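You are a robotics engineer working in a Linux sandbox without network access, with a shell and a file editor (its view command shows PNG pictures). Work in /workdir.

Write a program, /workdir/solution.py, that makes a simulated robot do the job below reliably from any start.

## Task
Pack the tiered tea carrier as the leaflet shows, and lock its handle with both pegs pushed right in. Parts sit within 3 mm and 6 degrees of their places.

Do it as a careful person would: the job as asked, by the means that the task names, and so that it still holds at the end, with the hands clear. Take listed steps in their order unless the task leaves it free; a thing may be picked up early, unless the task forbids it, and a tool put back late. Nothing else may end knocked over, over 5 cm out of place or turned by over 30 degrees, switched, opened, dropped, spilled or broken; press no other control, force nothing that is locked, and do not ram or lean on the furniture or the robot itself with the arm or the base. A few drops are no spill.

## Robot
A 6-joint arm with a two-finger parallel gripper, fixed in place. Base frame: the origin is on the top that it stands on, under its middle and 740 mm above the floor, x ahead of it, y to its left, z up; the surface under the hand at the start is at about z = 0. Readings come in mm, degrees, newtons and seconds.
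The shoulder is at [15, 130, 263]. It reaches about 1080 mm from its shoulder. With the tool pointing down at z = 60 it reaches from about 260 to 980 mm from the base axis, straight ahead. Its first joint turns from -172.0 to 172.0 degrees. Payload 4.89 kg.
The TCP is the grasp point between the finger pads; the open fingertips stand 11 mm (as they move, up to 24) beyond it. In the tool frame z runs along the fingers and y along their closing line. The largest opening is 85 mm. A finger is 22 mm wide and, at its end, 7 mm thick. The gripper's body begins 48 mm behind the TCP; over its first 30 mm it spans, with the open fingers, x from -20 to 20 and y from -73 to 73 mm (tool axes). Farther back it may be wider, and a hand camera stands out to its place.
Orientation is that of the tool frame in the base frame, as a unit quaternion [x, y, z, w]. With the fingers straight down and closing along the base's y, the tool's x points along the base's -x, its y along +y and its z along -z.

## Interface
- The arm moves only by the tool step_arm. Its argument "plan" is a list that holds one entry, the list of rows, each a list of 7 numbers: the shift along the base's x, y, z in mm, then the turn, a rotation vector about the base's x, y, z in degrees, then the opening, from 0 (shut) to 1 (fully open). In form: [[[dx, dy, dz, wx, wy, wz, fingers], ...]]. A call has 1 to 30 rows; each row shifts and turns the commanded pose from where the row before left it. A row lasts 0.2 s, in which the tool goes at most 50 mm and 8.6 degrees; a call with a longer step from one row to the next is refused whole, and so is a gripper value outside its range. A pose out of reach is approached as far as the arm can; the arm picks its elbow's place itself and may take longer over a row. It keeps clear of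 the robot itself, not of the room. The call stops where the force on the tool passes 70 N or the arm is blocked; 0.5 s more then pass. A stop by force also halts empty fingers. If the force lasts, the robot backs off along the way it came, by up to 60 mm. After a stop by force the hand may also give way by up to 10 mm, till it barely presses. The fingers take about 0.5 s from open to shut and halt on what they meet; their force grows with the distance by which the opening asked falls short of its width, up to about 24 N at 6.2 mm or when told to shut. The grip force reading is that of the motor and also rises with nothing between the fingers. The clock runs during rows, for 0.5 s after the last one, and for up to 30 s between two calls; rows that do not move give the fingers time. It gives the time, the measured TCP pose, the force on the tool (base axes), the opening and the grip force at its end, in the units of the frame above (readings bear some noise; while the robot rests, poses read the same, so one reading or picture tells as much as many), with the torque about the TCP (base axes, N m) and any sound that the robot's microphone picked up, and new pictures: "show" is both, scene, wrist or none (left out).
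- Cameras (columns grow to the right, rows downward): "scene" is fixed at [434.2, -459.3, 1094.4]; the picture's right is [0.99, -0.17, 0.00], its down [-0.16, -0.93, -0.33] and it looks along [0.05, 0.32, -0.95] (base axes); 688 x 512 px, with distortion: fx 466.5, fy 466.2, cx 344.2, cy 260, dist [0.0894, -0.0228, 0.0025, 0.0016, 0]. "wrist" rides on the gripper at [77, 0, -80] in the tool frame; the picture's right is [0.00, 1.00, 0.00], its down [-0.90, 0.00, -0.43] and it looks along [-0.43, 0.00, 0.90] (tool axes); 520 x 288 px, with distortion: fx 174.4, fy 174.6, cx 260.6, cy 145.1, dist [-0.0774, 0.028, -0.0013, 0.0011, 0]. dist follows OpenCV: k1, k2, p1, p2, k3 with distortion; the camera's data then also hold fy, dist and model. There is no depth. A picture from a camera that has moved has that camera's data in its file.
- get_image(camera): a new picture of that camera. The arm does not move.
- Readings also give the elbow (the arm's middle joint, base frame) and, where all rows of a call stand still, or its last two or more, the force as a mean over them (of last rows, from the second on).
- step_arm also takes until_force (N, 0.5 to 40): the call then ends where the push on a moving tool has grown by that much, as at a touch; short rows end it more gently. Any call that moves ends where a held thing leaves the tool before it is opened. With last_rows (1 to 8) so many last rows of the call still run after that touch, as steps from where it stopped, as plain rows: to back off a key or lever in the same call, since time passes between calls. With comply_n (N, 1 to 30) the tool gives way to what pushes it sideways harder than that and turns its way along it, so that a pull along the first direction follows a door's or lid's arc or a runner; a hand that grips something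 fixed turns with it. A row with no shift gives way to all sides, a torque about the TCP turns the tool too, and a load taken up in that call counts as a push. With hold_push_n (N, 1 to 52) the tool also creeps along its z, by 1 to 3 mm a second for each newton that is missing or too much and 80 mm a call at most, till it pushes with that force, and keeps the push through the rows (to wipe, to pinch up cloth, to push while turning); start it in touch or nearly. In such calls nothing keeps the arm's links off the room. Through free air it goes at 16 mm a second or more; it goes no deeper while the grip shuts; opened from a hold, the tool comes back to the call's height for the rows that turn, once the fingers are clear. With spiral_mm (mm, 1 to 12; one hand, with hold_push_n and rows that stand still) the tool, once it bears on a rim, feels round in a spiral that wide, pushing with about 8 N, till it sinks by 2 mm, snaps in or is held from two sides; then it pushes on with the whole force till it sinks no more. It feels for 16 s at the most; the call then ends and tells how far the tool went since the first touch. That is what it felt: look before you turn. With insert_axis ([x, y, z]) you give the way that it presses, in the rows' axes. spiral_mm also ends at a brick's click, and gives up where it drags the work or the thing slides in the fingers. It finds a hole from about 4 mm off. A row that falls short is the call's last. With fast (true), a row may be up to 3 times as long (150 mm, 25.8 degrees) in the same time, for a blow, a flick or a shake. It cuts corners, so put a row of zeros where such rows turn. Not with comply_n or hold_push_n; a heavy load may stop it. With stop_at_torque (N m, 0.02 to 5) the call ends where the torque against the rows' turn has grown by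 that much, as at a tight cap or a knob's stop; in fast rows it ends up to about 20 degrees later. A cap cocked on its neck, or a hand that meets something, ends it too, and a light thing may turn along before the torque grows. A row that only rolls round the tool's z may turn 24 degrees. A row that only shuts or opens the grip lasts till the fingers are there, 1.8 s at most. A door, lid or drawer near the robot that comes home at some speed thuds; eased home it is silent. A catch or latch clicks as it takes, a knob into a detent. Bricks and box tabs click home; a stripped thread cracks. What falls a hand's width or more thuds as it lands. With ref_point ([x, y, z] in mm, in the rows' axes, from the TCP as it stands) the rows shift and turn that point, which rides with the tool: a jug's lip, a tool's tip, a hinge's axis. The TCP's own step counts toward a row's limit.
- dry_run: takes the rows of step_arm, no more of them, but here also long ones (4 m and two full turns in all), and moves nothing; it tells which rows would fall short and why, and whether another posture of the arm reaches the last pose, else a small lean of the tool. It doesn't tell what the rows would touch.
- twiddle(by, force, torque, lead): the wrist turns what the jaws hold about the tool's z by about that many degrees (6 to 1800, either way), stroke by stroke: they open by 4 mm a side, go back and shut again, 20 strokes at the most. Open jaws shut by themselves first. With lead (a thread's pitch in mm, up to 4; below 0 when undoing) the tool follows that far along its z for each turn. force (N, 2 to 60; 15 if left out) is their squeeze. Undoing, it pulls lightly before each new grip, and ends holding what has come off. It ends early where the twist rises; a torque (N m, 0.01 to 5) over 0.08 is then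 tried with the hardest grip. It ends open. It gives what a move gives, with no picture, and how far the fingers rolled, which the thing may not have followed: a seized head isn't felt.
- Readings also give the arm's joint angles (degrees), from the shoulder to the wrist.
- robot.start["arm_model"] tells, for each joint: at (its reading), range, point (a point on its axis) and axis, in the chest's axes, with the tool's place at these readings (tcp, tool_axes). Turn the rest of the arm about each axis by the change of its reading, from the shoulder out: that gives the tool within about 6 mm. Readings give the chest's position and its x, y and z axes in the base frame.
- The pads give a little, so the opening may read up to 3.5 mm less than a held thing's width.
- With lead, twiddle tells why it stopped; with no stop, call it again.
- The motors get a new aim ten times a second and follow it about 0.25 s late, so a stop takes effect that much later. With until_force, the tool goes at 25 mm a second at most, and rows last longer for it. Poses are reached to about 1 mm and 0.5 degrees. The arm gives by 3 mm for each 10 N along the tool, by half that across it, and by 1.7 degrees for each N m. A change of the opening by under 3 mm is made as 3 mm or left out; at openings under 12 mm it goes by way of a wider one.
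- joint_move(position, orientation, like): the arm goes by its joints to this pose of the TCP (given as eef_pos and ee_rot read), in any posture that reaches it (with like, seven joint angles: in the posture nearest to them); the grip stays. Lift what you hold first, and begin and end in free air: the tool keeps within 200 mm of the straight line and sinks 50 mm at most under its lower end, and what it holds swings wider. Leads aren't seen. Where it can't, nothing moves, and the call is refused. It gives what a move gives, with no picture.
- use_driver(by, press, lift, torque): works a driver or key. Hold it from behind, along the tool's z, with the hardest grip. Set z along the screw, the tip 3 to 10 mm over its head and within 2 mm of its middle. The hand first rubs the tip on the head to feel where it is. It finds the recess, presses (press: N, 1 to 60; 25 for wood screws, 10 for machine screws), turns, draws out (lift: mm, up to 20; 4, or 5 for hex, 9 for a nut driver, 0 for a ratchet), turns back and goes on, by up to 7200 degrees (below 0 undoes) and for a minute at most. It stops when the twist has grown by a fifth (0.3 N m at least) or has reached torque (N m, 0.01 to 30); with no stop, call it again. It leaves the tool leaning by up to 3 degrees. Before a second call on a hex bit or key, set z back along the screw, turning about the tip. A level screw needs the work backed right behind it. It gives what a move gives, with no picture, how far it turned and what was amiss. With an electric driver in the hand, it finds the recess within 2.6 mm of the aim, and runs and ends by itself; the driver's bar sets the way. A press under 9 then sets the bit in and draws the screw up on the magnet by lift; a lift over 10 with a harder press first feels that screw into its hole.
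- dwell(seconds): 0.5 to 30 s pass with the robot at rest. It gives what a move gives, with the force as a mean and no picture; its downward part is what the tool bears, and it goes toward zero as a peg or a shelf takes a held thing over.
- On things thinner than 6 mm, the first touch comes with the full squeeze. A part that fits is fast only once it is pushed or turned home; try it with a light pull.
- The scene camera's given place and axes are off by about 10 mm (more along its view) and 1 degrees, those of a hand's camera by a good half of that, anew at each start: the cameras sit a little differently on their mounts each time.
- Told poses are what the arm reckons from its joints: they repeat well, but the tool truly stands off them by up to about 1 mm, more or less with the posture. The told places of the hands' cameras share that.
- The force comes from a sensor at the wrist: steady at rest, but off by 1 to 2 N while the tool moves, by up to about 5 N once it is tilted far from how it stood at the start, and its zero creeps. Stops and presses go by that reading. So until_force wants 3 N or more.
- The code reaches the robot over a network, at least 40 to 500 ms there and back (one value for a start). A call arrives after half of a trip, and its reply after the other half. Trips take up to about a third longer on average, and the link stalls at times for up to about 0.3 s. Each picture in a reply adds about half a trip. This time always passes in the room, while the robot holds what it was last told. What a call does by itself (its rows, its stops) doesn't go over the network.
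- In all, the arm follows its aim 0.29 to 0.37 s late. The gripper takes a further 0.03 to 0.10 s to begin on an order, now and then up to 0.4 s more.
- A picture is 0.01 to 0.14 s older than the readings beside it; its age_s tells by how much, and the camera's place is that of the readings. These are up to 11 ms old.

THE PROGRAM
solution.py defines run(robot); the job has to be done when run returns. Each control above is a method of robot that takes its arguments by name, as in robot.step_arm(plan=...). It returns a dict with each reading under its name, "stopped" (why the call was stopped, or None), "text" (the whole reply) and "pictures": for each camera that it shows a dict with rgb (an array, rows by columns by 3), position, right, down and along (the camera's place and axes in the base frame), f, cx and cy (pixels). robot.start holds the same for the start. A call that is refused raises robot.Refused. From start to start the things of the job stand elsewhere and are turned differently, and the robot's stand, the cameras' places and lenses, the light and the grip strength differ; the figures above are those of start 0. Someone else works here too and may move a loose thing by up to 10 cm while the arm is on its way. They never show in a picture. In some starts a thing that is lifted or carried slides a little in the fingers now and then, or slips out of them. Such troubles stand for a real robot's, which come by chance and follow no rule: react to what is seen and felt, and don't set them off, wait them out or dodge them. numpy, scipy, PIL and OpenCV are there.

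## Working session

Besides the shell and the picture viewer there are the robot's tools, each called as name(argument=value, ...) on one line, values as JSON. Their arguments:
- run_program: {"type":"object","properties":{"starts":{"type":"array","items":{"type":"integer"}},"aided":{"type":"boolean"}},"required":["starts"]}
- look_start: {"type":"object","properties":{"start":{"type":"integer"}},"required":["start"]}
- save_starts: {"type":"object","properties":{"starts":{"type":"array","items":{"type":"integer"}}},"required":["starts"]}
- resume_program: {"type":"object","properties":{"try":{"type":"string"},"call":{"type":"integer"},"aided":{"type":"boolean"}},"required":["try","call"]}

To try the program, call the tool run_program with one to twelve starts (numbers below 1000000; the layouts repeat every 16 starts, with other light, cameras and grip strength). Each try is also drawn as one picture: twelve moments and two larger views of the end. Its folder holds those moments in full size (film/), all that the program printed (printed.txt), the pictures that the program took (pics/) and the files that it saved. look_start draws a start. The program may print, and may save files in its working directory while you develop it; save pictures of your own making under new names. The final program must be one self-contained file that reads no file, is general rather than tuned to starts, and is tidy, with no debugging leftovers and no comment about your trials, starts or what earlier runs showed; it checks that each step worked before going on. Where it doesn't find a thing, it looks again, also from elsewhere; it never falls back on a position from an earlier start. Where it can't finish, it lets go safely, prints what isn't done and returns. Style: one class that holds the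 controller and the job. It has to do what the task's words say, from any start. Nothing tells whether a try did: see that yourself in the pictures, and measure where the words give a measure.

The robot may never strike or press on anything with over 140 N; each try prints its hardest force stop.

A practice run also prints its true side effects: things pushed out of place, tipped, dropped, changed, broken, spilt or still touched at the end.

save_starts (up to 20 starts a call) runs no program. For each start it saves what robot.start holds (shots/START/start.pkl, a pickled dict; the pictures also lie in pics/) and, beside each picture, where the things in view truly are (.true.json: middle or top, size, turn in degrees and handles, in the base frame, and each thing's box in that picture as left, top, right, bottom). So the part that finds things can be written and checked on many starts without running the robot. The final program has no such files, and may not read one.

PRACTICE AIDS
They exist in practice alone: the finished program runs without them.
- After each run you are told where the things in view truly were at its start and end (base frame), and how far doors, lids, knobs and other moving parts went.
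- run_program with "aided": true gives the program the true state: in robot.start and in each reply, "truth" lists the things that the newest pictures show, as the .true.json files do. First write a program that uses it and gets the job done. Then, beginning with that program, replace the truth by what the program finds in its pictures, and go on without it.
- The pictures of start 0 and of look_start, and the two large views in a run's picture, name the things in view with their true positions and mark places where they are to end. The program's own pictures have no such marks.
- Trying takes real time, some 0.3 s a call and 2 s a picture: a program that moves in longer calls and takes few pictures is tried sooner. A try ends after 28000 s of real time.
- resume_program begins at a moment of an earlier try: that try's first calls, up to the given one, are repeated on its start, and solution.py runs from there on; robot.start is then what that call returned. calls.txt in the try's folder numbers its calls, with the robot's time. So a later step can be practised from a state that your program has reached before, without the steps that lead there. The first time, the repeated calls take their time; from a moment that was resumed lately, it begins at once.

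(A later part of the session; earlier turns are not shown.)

```bash
cd /workdir; cat src/d_arm.py; cat dev/hook_resume.py; cat dev/tail.py; cat dev/sum.sh
```

```text
# ---------------------------------------------------------------- the arm

SHOULDER = np.array([60.0, 0.0, 263.0])
UPPER_ARM, FOREARM, SIDE_STEP, WRIST, HAND = 425.0, 392.0, 134.0, 100.0, 242.0
JOINT_RANGE = np.array([[-165, 165], [-90, 108], [14, 156.5], [-60, 268], [25, 155], [-170, 170]])
PLATE = np.array([[-130, 150, -216, 135, 70, 100]], float)
POLE = np.array([-90.0, -160.0])
DOWN = np.diag([1.0, -1.0, -1.0, 1.0])


def solve_arm(T):
    """The joint angles for a stack of tool poses, and the middles of balls that fill the links."""
    x, z = T[:, :3, 0], T[:, :3, 2]
    w = T[:, :3, 3] - HAND * z - SHOULDER
    q1 = np.arctan2(w[:, 1], w[:, 0]) - np.arcsin(SIDE_STEP / np.hypot(w[:, 0], w[:, 1]).clip(SIDE_STEP))
    out, side = np.c_[np.cos(q1), np.sin(q1), 0 * q1], np.c_[-np.sin(q1), np.cos(q1), 0 * q1]
    q5 = np.arccos((z * side).sum(1).clip(-1, 1))
    link = np.cross(z, side) / np.sin(q5).clip(1e-6)[:, None]
    bend = w - WRIST * link
    reach, rise = (bend * out).sum(1), bend[:, 2]
    stretch = (reach ** 2 + rise ** 2 - UPPER_ARM ** 2 - FOREARM ** 2) / (2 * UPPER_ARM * FOREARM)
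    q3 = np.arccos(stretch.clip(-1, 1)) - 3 * (stretch - 1).clip(0)  # below 0 where the pose is out of reach
    q2 = np.arctan2(reach, rise) - np.arctan2(FOREARM * np.sin(q3), UPPER_ARM + FOREARM * np.cos(q3))
    q4 = q2 + q3 + np.arctan2(link[:, 2], (link * out).sum(1))
    q6 = np.arctan2((np.cross(x, link) * z).sum(1), -(link * x).sum(1))

    def balls(*places):
        return np.stack(places, 1) + SHOULDER

    elbow = UPPER_ARM * (out * np.sin(q2)[:, None] + [0, 0, 1] * np.cos(q2)[:, None])
    fore = bend - SIDE_STEP * side
    return SimpleNamespace(
        joints=np.degrees(np.c_[q1, q2, q3, q4, q5, q6]), forward=(w * out).sum(1),
        upper=balls(*[SIDE_STEP * side + share * elbow for share in np.linspace(0, 1, 9)]),
        fore=balls(*[elbow + share * (fore - elbow) for share in np.linspace(0, 1, 9)]),
        wrist=balls((fore + bend) / 2, bend, bend - 20 * link, w, w - 20 * z, w + 60 * z))


def hand_boxes(opening):
    h, tip = opening / 2, fingertip(opening)
    finger = [(-11, 11, h, h + 7.5, tip - 38, tip), (-9, 9, h, h + 14, tip - 38, tip - 8), (-15, 15, h, h + 30, -60, tip - 37)]
    wide = max(64, h + 32)
    return np.array(finger + [(x0, x1, -y1, -y0, z0, z1) for x0, x1, y0, y1, z0, z1 in finger]
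                    + [(-20, 20, -wide, wide, -100, -48), (-52, -33, -17, 17, -128, -86), (68, 102, -16, 16, -122, -82),
                       (30, 80, -12, 12, -135, -100)] + round_boxes(41, -170, -78), float)


# ---------------------------------------------------------------- keeping clear

def middles(boxes):
    return (boxes[:, 1::2] + boxes[:, 0::2]) / 2


def halves(boxes):
    return (boxes[:, 1::2] - boxes[:, 0::2]) / 2


def ball_gaps(points, boxes):
    """For each set of points, the least distance from some boxes."""
    return np.linalg.norm((np.abs(points[:, :, None] - middles(boxes)) - halves(boxes)).clip(0), axis=3).min((1, 2))


def box_gaps(T, moving, fixed):
    """For each pose of some moving boxes, a lower bound of their distance from some fixed ones."""
    own, eye = np.swapaxes(T[:, :3, :3], 1, 2), np.broadcast_to(np.eye(3), (len(T), 3, 3))
    axes = np.concatenate([eye, own, np.cross(eye[:, :, None], own[:, None]).reshape(-1, 9, 3) + [0, 0, 1e-6]], 1)
    axes /= np.linalg.norm(axes, axis=2, keepdims=True)
    apart = np.abs((axes @ np.swapaxes(carry(T, middles(moving)), 1, 2))[..., None] - (axes @ middles(fixed).T)[:, :, None])
    apart -= (np.abs(axes @ T[:, :3, :3]) @ halves(moving).T)[..., None] + (np.abs(axes) @ halves(fixed).T)[:, :, None]
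    return apart.max(1).min((1, 2))


def body_gaps(T, boxes, obstacles):
    """The distance of a body from each obstacle (boxes, pose, margin), less that margin."""
    gaps = []
    for fixed, place, margin in obstacles:
        within = inv(place) @ T
        distance = box_gaps(within, hull(boxes), hull(fixed))
        near = distance < margin + 40
        if near.any():
            distance[near] = box_gaps(within[near], boxes, fixed)
        gaps.append(distance - margin)
    return np.array(gaps).reshape(-1, len(T)).T


def robot_gaps(T, boxes, arm):
    """The distance of a body from the robot's plate, pole, column and long links."""
    column = np.broadcast_to(SHOULDER - lattice([0], [0], (0, 50, 100, 150)), (len(T), 4, 3))
    pole = np.broadcast_to(lattice(POLE[:1], POLE[1:], range(120, 600, 40)), (len(T), 12, 3))
    into = inv(T)
    gaps = [ball_gaps(carry(into, balls), boxes) - radius for balls, radius in ((column, 85), (pole, 55), (arm.upper, 80), (arm.fore, 50))]
    return np.c_[np.array(gaps).T, body_gaps(T, boxes, [(PLATE, np.eye(4), 4)])]


def clearances(T, opening, obstacles, load=None):
    """A row for each tool pose with the room that is left all round; below 0 the pose won't do.
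    load: the boxes of a held part, its pose in the tool frame, and the obstacles that it must miss."""
    arm, hand = solve_arm(T), hand_boxes(opening)
    links = np.concatenate([arm.fore, arm.wrist], 1)
    columns = [3 * (arm.joints - JOINT_RANGE[:, 0]), 3 * (JOINT_RANGE[:, 1] - arm.joints), arm.forward - 110,
               np.linalg.norm(np.concatenate([links, arm.upper], 1)[..., :2] - POLE, axis=2).min(1) - 104,
               np.linalg.norm(arm.wrist[:, :, None] - arm.upper[:, None], axis=3).min((1, 2)) - 112,
               ball_gaps(links, PLATE) - 65, links[..., 2].min(1) - 70,
               robot_gaps(T, hand, arm), body_gaps(T, hand, obstacles),
               carry(T, np.vstack([corners(box) for box in hand]))[..., 2].min(1) - 1.5]
    columns += [ball_gaps(carry(inv(place), links), boxes) - 58 - margin for boxes, place, margin in obstacles]
    if load:
        boxes, in_hand, others = load
        columns += [robot_gaps(T @ in_hand, boxes, arm), body_gaps(T @ in_hand, boxes, others)]
    return np.column_stack(columns)


def crowding(gaps):
    """A cost that grows as the room gets small."""
    return np.where(gaps.min(1) < 0, np.inf, np.exp(-gaps.clip(0) / 7).sum(1))


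# ---------------------------------------------------------------- paths

def hand_pose(x, y, z, yaw, lean=0.0):
    """The tool points down with the camera towards yaw; a lean swings the fingers away from that side."""
    return pose(x, y, z, yaw, lean) @ DOWN


def shifted(T, shift):
    return pose(*shift) @ T


def polar(T):
    """A tool pose as bearing and distance from the base axis, height, and three angles."""
    x, y, z = T[:3, 3] - [SHOULDER[0], 0, 0]
    return np.r_[np.degrees(np.arctan2(y, x)), np.hypot(x, y), z, Rotation.from_matrix((T @ DOWN)[:3, :3]).as_euler("ZYX", degrees=True)]


def from_polar(c):
    c = np.atleast_2d(c)
    T = np.tile(np.eye(4), (len(c), 1, 1))
    T[:, :3, :3] = Rotation.from_euler("ZYX", c[:, 3:], degrees=True).as_matrix()
    T[:, :3, 3] = np.c_[SHOULDER[0] + c[:, 1] * np.cos(np.radians(c[:, 0])), c[:, 1] * np.sin(np.radians(c[:, 0])), c[:, 2]]
    return T @ DOWN


def eased(rows):
    """The shares of a way that is gone in so many rows at full speed, with a soft start and end."""
    count = int(rows) + 3
    speed = np.minimum(np.minimum(np.arange(count), np.arange(count)[::-1]) * 0.45 + 0.3, 1)
    return np.cumsum(speed) / speed.sum()


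def arc(a, b, pace):
    """Tool poses between two polar poses, about pace mm apart."""
    d = np.abs(b - a)
    rows = max(np.linalg.norm([np.radians(d[0]) * max(a[1], b[1]), d[1], d[2]]) / pace, (d[3] + np.hypot(d[4], d[5])) / 7.5)
    return from_polar(a + eased(rows)[:, None] * (b - a))


def line(A, B, pace, even=False):
    """Tool poses on the straight way between two poses, about pace mm apart."""
    step = untwist(inv(A) @ B)
    rows = max(np.linalg.norm(step[:3]) / pace, np.degrees(np.linalg.norm(step[3:])) / min(pace, 7))
    shares = np.linspace(0, 1, int(rows) + 2)[1:] if even else eased(rows)
    return np.array([A @ twist(share * step) for share in shares])


def through(keys, pace):
    return np.concatenate([line(A, B, pace) for A, B in zip(keys, keys[1:])])


def route(A, B, opening, obstacles, load=None, pace=40):
    """A clear way from one tool pose to another: up, round the base, and down. None if there is none."""
    a, b = polar(A), polar(B)
    b[3] = a[3] + wrap(b[3] - a[3])
    ends = clearances(np.array([A, B]), opening, obstacles, load).min(0)
    excused = np.minimum(ends - 2, 0)
    best, least = None, np.inf
    options = itertools.product((0, 40, 90, 160), (0, 420, 520, 640), (False, True), (0, -360 * np.sign(b[3] - a[3])))
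    for extra, rise, radius, slant, turn in sorted((o[0] / 200 + 0.4 * bool(o[1]) + 0.2 * o[2] + abs(o[3]) / 1000, *o) for o in options):
        if extra >= least - 0.2:
            break
        end = b + [0, 0, 0, turn, 0, 0]
        keys = np.array([a, a, a, end, end, end])
        keys[1:5, 2] = max(a[2], b[2]) + rise
        keys[2:4, 1] = radius or keys[2:4, 1]
        if slant:
            keys[[1, 4]] = a, end
            keys[2:4, 1] = radius or max(a[1], b[1])
        path = np.concatenate([A[None]] + [arc(p, q, pace) for p, q in zip(keys, keys[1:]) if np.abs(p - q).max() > 1e-6])
        if np.abs(np.diff(solve_arm(path).joints, axis=0)).max(initial=0) < 40:
            gaps = clearances(path, opening, obstacles, load).min(0)
            cost = extra + 3 * (crowding((gaps - excused)[None] / 2)[0] - crowding((ends - excused)[None] / 2)[0])
            if cost < least:
                best, least = path, cost
    return best


def way_out(start, rise, opening, obstacles, load=None):
    """The shifts that lift the hand and its load, first drawing them out from under anything that overhangs them."""
    for distance in (0, 25, 50, 80):
        ways = [np.array([(0, 0, 0), (0, 0, 7), (x, y, 7), (x, y, rise)]) for x, y, _ in ring(distance, 16 if distance else 1)]
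        costs = []
        for way in ways:
            shifts = np.vstack([np.linspace(a, b, 6) for a, b in zip(way, way[1:])] + [way[-1] + (0, 0, 40)])
            gaps = clearances(np.array([shifted(start, shift) for shift in shifts]), opening, obstacles, load)
            costs.append(crowding((gaps - np.minimum(gaps[0] - 1, 0)).min(0)[None])[0])
        for way in cheapest(ways, costs, 1):
            return list(way[1:] if distance else way[-1:])
    return None


# ---------------------------------------------------------------- ways to hold a part

def make_grips(width, wide, spots, floor, leans, slack=4):
    """Tool poses in a part's frame. width: of the part between the pads, give or take slack; wide: the opening to go for it;
    spots: (x, y, z, yaw, cost) between the pads; floor: how low they may go."""
    poses, costs = [], []
    for (x, y, z, yaw, cost), lean in itertools.product(spots, leans):
        slope = np.radians(abs(lean))
        beyond = (z - floor - 11 * np.sin(slope)) / np.cos(slope)
        poses.append(hand_pose(x, y, z, yaw, lean) @ pose(z=beyond - fingertip(width)))
        costs.append(cost + ((lean + 3) / 25) ** 2)
    return SimpleNamespace(width=width, slack=slack, wide=wide, poses=np.array(poses), costs=np.array(costs))


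LEANS = (0, -8, 8, -16, 16, -24, 24, -32, 32, -40, 40)
TIER_GRIPS = make_grips(6, 30, [(x, 52, 38, yaw, abs(x) / 20) for x in (0, -15, 15, -30, 30) for yaw in (0, 180)]
                        + [(77, y, 38, yaw, 1 + abs(y) / 20) for y in (0, -15, 15) for yaw in (90, -90)], 20, LEANS + (-48, 48))
CADDY_GRIPS = make_grips(47.5, 68, [(0, 0, 26, 0, 0)], 13, LEANS + (-48, 48))
GRIPS = {
    "caddy tier": TIER_GRIPS,
    "cup tier": TIER_GRIPS,
    "green caddy": CADDY_GRIPS,
    "yellow caddy": CADDY_GRIPS,
    "cup": make_grips(40, 62, [(0, 0, 30, 0, 0)], 15, LEANS),
    "lid": make_grips(20, 44, [(0, 0, 25, yaw, 0.2 * bool(yaw)) for yaw in range(0, 180, 30)], 15.5, LEANS),
    "handle": make_grips(17.7, 42, [(x, 0, 45, 0, abs(x) / 10) for x in (0, -15, 15)], 27, LEANS),
    "peg": make_grips(16, 36, [(x, 0, 12, yaw, (-4 - x) / 4 + yaw / 120) for x in (-4.5, -7) for yaw in (0, 180)], 3, LEANS),
}
GRIPS.update({lie: make_grips(width, width + 24, [(0, 0, height, 0, 0), (0, 0, height, 180, 2)], max(3, height - 12), LEANS + (-48, 48, -56))
              for lie, (*_, height, width, _) in LIES.items()})


def seen_from(T, grips):
    return SimpleNamespace(**{**vars(grips), "poses": T @ grips.poses})


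# A handle on its side is taken with one finger under its bar. Let go on its edge, it falls upright.
GRIPS["handle on its edge"] = seen_from(own_frame("handle on its edge"), GRIPS["handle"])
GRIPS["handle on its side"] = seen_from(own_frame("handle on its side") @ pose(z=45, roll=90), make_grips(
    14, 28, [(x, 0, 3, yaw, abs(x) / 20) for x in (0, -22, 22) for yaw in (0, 180)], -3, LEANS[:7]))


def spare_grips(width, x, floor, across, skew):
    """Holds that are only good for moving a part; one that is askew turns the part as the fingers close."""
    yaws = [(across + turn + share * skew, abs(share)) for turn in (0, 180) for share in (0, -0.5, 0.5, -1, 1)]
    spots = [(*pose(x, 0, floor + 9, yaw)[:3] @ [off, 0, 0, 1], yaw, cost + abs(off) / 5) for yaw, cost in yaws for off in (0, -5, 5)]
    return make_grips(width, width + 22, spots, floor, (0, -18, 18, -34, 34), 8)


# For a part that lies too close to something for its usual holds.
SPARE_GRIPS = {
    "handle": [seen_from(about((0, 0, 45), pose(roll=roll)), make_grips(20, 34, [(0, 0, 45, yaw, 0) for yaw in (0, 180)], 33, LEANS, 5))
               for roll in (22, 40)],
    "peg": [spare_grips(16, 0, 3, 0, 32), spare_grips(17.5, 0, 10, 90, 32)],
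    "peg on end": [spare_grips(16, 0, 3, 0, 32), spare_grips(20, 0, 3, 90, 32)],
    "peg upside down": [spare_grips(16, 0, 3, 0, 32), spare_grips(43, -12.7, 3, 90, 4)],
    "cup on its side": [spare_grips(39, 0, 8, 0, 20), spare_grips(34.5, 3, 2, 90, 16)],
    **{f"peg on its {side} side": [spare_grips(20, 0, 3, 0, 32), spare_grips(43, -12.7, 2, 90, 4)] for side in ("left", "right")},
    **{f"{colour} caddy on its side": [spare_grips(47.5, 0, 12, 0, 20), spare_grips(33, 0, 12, 90, 16)] for colour in ("green", "yellow")},
}

# As seen from a peg's seat: where its head can stand on the handle beside the post, and the slant,
# a little nose down, with which its head rides onto the handle.
PEG_REST = pose(-9.4, 17)
PEG_SLANT = pose(29, 0, 4.7) @ pose(pitch=1.5) @ pose(-29, 0, -4.5)

# Tool poses in a peg's frame at which the shut fingertips touch the back of its head, low down.
PEG_PUSHES = np.array([pose(-8.6, 0, 3.5, 0, -lean) @ hand_pose(-11, 0, fingertip(0), yaw) if lean >= 0 else
                       pose(-8.6, 0, 19, 0, -lean) @ hand_pose(-11, 0, fingertip(0) - 12, yaw)
                       for lean in (4, 14, 24, -6, -16) for yaw in (0, 180)])


def turns(period):
    """The turns that leave a part with this period as it is."""
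    return np.array([pose(yaw=yaw) for yaw in np.arange(0, 360, period or 15)])


def nearest_turn(period, T, like):
    """The pose T of a part, turned in a way that leaves it as it is to be most like another."""
    turn = yaw_of(inv(T) @ like)
    return T @ pose(yaw=period * round(turn / period) if period else turn)
_RUN,_CALL,_KIND=None,None,None
def _pack(self):
    p0=np.array(self.reply['time_s']); best=None
    for l in open('/workdir/dev/resume.txt'):
        run,call,kind=l.strip().split(',')
        t=[float(x.split()[1]) for x in open(f'/workdir/runs/{run}/calls.txt') if x.split()[0]==call][0]
        if best is None or abs(t-p0)<best[0]: best=(abs(t-p0),run,int(call),kind)
    _,run,call,kind=best; L('resume',best)
    S=pickle.load(open(f'/workdir/runs/{run}/snaps.pkl','rb')); s=[s for s in S if s['call']<=call][-1]; del S
    self.mount,self.table,self.outline,self.leaflet,self.room=s['mount'],s['table'],s['outline'],s['leaflet'],s['room']
    for q,(k,T,seat) in zip(self.parts,s['parts']): lay(q,k,T); q.seat=seat
    q=[q for q in self.parts if q.kind==kind and q.seat is None][0]; mislay(q,self.tool()[:3,3]); self.opening=self.reply['opening']
    self.attempt(self.get_clear,self.look_again)
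    kind,seat=self.next_step(); t=self.insist(partial(self.do_step,kind,seat)); print('result',t); self.attempt(self.get_clear)
Packer.pack=_pack


# ======== dev instrumentation
import pickle, time, traceback
_NAME={'carrier frame':'frame','caddy tier':'caddy tier','cup tier':'cup tier','carrier lid':'lid','carrier handle':'handle','green tea caddy':'green caddy','yellow tea caddy':'yellow caddy','tasting cup':'cup','locking peg':'peg','tea carrier leaflet':'leaflet'}
_log=open('log.txt','w'); _snaps=[]; _calls=[0]
def L(*a): print(f'[{_calls[0]}]',*a,file=_log,flush=True)
def _f(v,n=1): return '('+' '.join(f'{x:.{n}f}' for x in v)+')'
def _d(T): u=untwist(T); return _f(u[:3])+_f(np.degrees(u[3:]))
def _wrap(name,after):
    f=getattr(Packer,name)
    def g(self,*a,**k):
        pre=dict(held=self.held and self.held.T.copy(),frame=self.frame.T,T=getattr(a[0],'T',None) if a and isinstance(a[0],SimpleNamespace) else None,t=time.process_time())
        r=f(self,*a,**k); after(self,r,pre,*a,**k); return r
    setattr(Packer,name,g)
class _R:
    def __init__(s,r): s.r=r; s.start=r.start; s.Refused=r.Refused
    def __getattr__(s,n):
        def g(**k):
            r=getattr(s.r,n)(**k); _calls[0]+=1
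            if n=='dry_run' and 'would fall short' in r: L('  dry:',r['text'][:200].replace('\n',' '))
            elif n!='dry_run' and n!='get_image':
                extra=[x for x in r if x not in ('stopped','text','time_s','eef_pos','ee_rot','wrist_force','torque','opening','grasp_force','joint angles','elbow','pictures','truth','chest position','chest axes') and not x.startswith('joints allow') and 'mean' not in x]
                extra=[x for x in extra if not x.startswith('stopped in')]
                if (r['stopped'] and 'as was asked' not in r['stopped']) or extra: L('  stop:',str(r['stopped'])[:70],[(x,r[x]) for x in extra],_f(r['wrist_force']),r['opening'])
            return r
        return g
def _snap(self,v,pre,*a,**k):
    _snaps.append(dict(call=_calls[0],reply=dict(self.reply),mount=self.mount,table=v.table,held=self.held and (self.held.part.lie,self.held.T.copy(),np.eye(4),self.held.seen),room=self.room,leaflet=self.leaflet,outline=self.outline,parts=[(p.lie,p.T,p.seat) for p in self.parts]))
_wrap('last_view',_snap)
_wrap('learn_mount',lambda s,r,pre,*a: L('mount',_d(inv(CAMERA_MOUNT)@s.mount),len(a[1])))
_wrap('take_stock',lambda s,r,pre: L('stock',[(p.kind,p.T is not None and _f([*p.T[:2,3],yaw_of(p.T)],0)) for p in s.parts],'cpu',round(time.process_time()-pre['t'])))
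_wrap('track',lambda s,r,pre,p,v: L(' track',p.lie,r,p.T is not None and _f([*(p.T-pre['T'])[:2,3],wrap(yaw_of(p.T)-yaw_of(pre['T']))]),p.T is not None and is_ready(p) and round(judge(p.lie,p.T,v).quality,2)))
def _th(s,r,pre,v):
    z=(inv(pre['held'])@s.held.T)[2,3]
    y=yaw_of(inv(pre['held'])@s.held.T)
    if abs(z)>1.4 or abs(y)>0.7: L(' slid',round(z,1),round(y,1))
_wrap('track_held',_th)
def _co(s,r,pre,p,H):
    if s.held.seen is None: return L(' closed',s.reply['opening'])
    v=_snaps.pop() and s.last_view(); f=fit_edges(p.shape,v.tool@s.held.seen,[v],(.01,)*6); L(' closed',s.reply['opening'],_f([*(inv(H)@s.held.seen)[:2,3],yaw_of(inv(H)@s.held.seen)]),f'{f.share:.2f}/{f.count:.0f}')
_wrap('close_on',_co)
_wrap('offset',lambda s,r,pre,t: L(' at',_f(r),'F',_f(s.reply['wrist_force']),'stop' if s.reply['stopped'] else ''))
def _tc(s,r,pre,v,screens=()):
    f=fit_edges(s.carrier(),s.frame.T,[v],(.01,)*6,screens=screens); L(' carrier',_d(inv(pre['frame'])@s.frame.T),r,f'{f.share:.2f}/{f.count:.0f}')
_wrap('track_carrier',_tc)
_wrap('measure_seat',lambda s,r,pre,p,*a: L(' SEAT',p.kind,_d(r[0]),f'{r[1]:.2f}'))
_wrap('peg_gap',lambda s,r,pre,p,*a: L(' PEG',r if r is None else round(r,1)))
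_wrap('set_down',lambda s,r,pre,*a: L(' SET DOWN'))
_wrap('attempt',lambda s,r,pre,*a: r and L('TROUBLE',str(r)[:110],*(['ValueError']+traceback.format_tb(r.__traceback__)[-2:] if isinstance(r,ValueError) else [])))
_wrap('choose_grasp',lambda s,r,pre,p,g,t: L('GRASP',p.lie,g.width,r and (_f(polar(p.T@r.hold),0),len(r.shifts)),'cpu',round(time.process_time()-pre['t'],1),'t',s.reply['time_s']))
_wrap('hunt',lambda s,r,pre,p: L('hunted',p.lie,_f([*p.T[:3,3],yaw_of(p.T),tilt_of(p.T)],0)))
_fl=find_lie
def find_lie(kind,views,known,place):
    f=_fl(kind,views,known,place); tr=[t for t in _snaps[-1]['reply'].get('truth',[]) if _NAME.get(t['name'])==kind]
    t=min(tr,key=lambda t:np.linalg.norm(t['centre']-place),default=None); _snaps[-1]['examine']=(kind,len(views),place,t)
    if f is None: L(' EXAM',kind,len(views),'none',_f(place,0),t and (t['centre'],t['tilt'])); return f
    O=f.T@own_frame(f.lie)
    L(' EXAM',f.lie,len(views),f'r{f.rating:.2f}',f'tilt {tilt_of(O):.0f} z {f.T[2,3]:.0f}',t and f"| true tilt {t['tilt']} z {t['centre'][2]:.0f} err "+_f(carry(O,SHAPES[kind].middle[None])[0]-t['centre'],0)); return f
_wrap('mind_leaflet',lambda s,r,pre,*a: L('leaflet',r and _f([*s.leaflet[:2,3],yaw_of(s.leaflet)],0)))
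import os
if os.path.exists('/workdir/dev/hook.py'): exec(open('/workdir/dev/hook.py').read())
_run=run
def run(robot):
    _t=time.time()
    try: _run(_R(robot))
    except Exception: L(traceback.format_exc()[-700:]); print(traceback.format_exc().splitlines()[-1][:100])
    L('real',round(time.time()-_t),'cpu',round(time.process_time()))
    pickle.dump(_snaps,open('snaps.pkl','wb'))
#!/bin/bash
# short digest of a run's logs
for d in /workdir/runs/$1_start*; do echo "== ${d##*_}"; grep -E "EXAM|TROUBLE|DROPPED|Error|force on the tool passed" $d/log.txt | grep -v "${2:-slipped}" | cut -c1-100 | awk '{printf "%s; ", $0}' | sed 's/ | true//g; s/EXAM//g; s/TROUBLE the/!/g; s/err ([-0 1]*)//g; s/tilt [0-9]* z [-0-9]* tilt/t/g; s/DROPPED/D/g; s/ 4 r/ r/g; s/  */ /g' | cut -c1-${3:-900}; echo; done
```

```bash
cd /workdir; for s in 16 30 31 25 22 24 28; do echo "=== $s"; grep -n -E "DROPPED|TROUBLE|Not done" runs/035_start$s/log.txt | tail -12 | cut -c1-170; done; ls runs/035_start22
```

```text
=== 16
131:[236] TROUBLE the lid slipped out of the fingers
138:[246] TROUBLE the lid slipped out of the fingers
156:[280] DROPPED handle 234 104
157:[280] TROUBLE the handle slipped out of the fingers
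165:[296] DROPPED side (765 -222 110)
166:[296] TROUBLE the handle slipped out of the fingers
172:[313] TROUBLE there is no room for the handle
176:[318] TROUBLE there is no room for the handle
180:[335] TROUBLE there is no room for the handle
186:[340] TROUBLE there is no way to hold the handle
191:[357] TROUBLE there is no room for the handle
195:[374] TROUBLE there is no room for the handle
=== 30
121:[251] DROPPED lid 198 162
122:[251] TROUBLE the lid slipped out of the fingers
139:[281] DROPPED handle 153 192
140:[281] TROUBLE the handle slipped out of the fingers
146:[295] DROPPED side (638 -211 112)
147:[295] TROUBLE the handle slipped out of the fingers
154:[307] TROUBLE the handle slipped out of the fingers
158:[323] TROUBLE there is no room for the handle
162:[328] TROUBLE there is no room for the handle
167:[345] TROUBLE there is no room for the handle
171:[350] TROUBLE there is no room for the handle
175:[355] TROUBLE there is no room for the handle
=== 31
116:[258] TROUBLE the lid slipped out of the fingers
124:[272] DROPPED lid 205 192
125:[272] TROUBLE the lid slipped out of the fingers
143:[317] DROPPED handle 131 192
144:[317] TROUBLE the handle slipped out of the fingers
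152:[334] TROUBLE there is no way to hold the handle
156:[351] TROUBLE there is no room for the handle
157:[354] TROUBLE there is no room for the handle
158:[355] TROUBLE there is no room for the handle
159:[356] TROUBLE there is no room for the handle
160:[357] TROUBLE there is no room for the handle
161:[358] TROUBLE there is no room for the handle
=== 25
11:[33] DROPPED caddy tier 92 192
12:[33] TROUBLE the caddy tier slipped out of the fingers
18:[50] TROUBLE there is no room for the caddy tier
22:[57] TROUBLE there is no room for the caddy tier
27:[62] TROUBLE there is no room for the caddy tier
32:[67] TROUBLE there is no room for the caddy tier
37:[74] TROUBLE there is no room for the caddy tier
42:[79] TROUBLE there is no room for the caddy tier
47:[84] TROUBLE there is no room for the caddy tier
=== 22
136:[291] DROPPED lid 62 303
137:[291] TROUBLE the lid slipped out of the fingers
144:[343] TROUBLE there is no clear way
150:[404] TROUBLE the lid can't be found
159:[495] TROUBLE the lid can't be found
171:[615] TROUBLE there is no clear way
173:[619] TROUBLE the lid can't be found
184:[736] TROUBLE the lid can't be found
195:[841] TROUBLE the lid can't be found
207:[960] TROUBLE there is no clear way
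209:[964] TROUBLE there is no clear way
211:[968] TROUBLE the lid can't be found
=== 24
91:[190] DROPPED cup tier 170 192
92:[190] TROUBLE the cup tier slipped out of the fingers
138:[268] DROPPED lid 200 191
139:[268] TROUBLE the lid slipped out of the fingers
146:[282] DROPPED lid 75 191
147:[282] TROUBLE the lid slipped out of the fingers
163:[423] TROUBLE the lid can't be found
177:[530] TROUBLE the lid can't be found
187:[630] TROUBLE the lid can't be found
199:[744] TROUBLE the lid can't be found
210:[823] TROUBLE there is no room for the lid
213:[826] TROUBLE there is no way to hold the lid
=== 28
79:[190] DROPPED cup tier 106 193
80:[190] TROUBLE the cup tier slipped out of the fingers
124:[279] DROPPED lid 82 192
125:[279] TROUBLE the lid slipped out of the fingers
127:[294] TROUBLE there is no clear way
164:[490] TROUBLE the lid can't be taken up
211:[745] TROUBLE the lid can't be taken up
251:[907] TROUBLE the lid can't be taken up
292:[1076] TROUBLE the lid can't be taken up
334:[1296] TROUBLE the lid can't be taken up
339:[1311] TROUBLE there is no way to hold the lid
376:[1465] TROUBLE the lid can't be taken up
calls.txt
film
film.png
log.txt
pics
printed.txt
snaps.pkl
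solution.py
```

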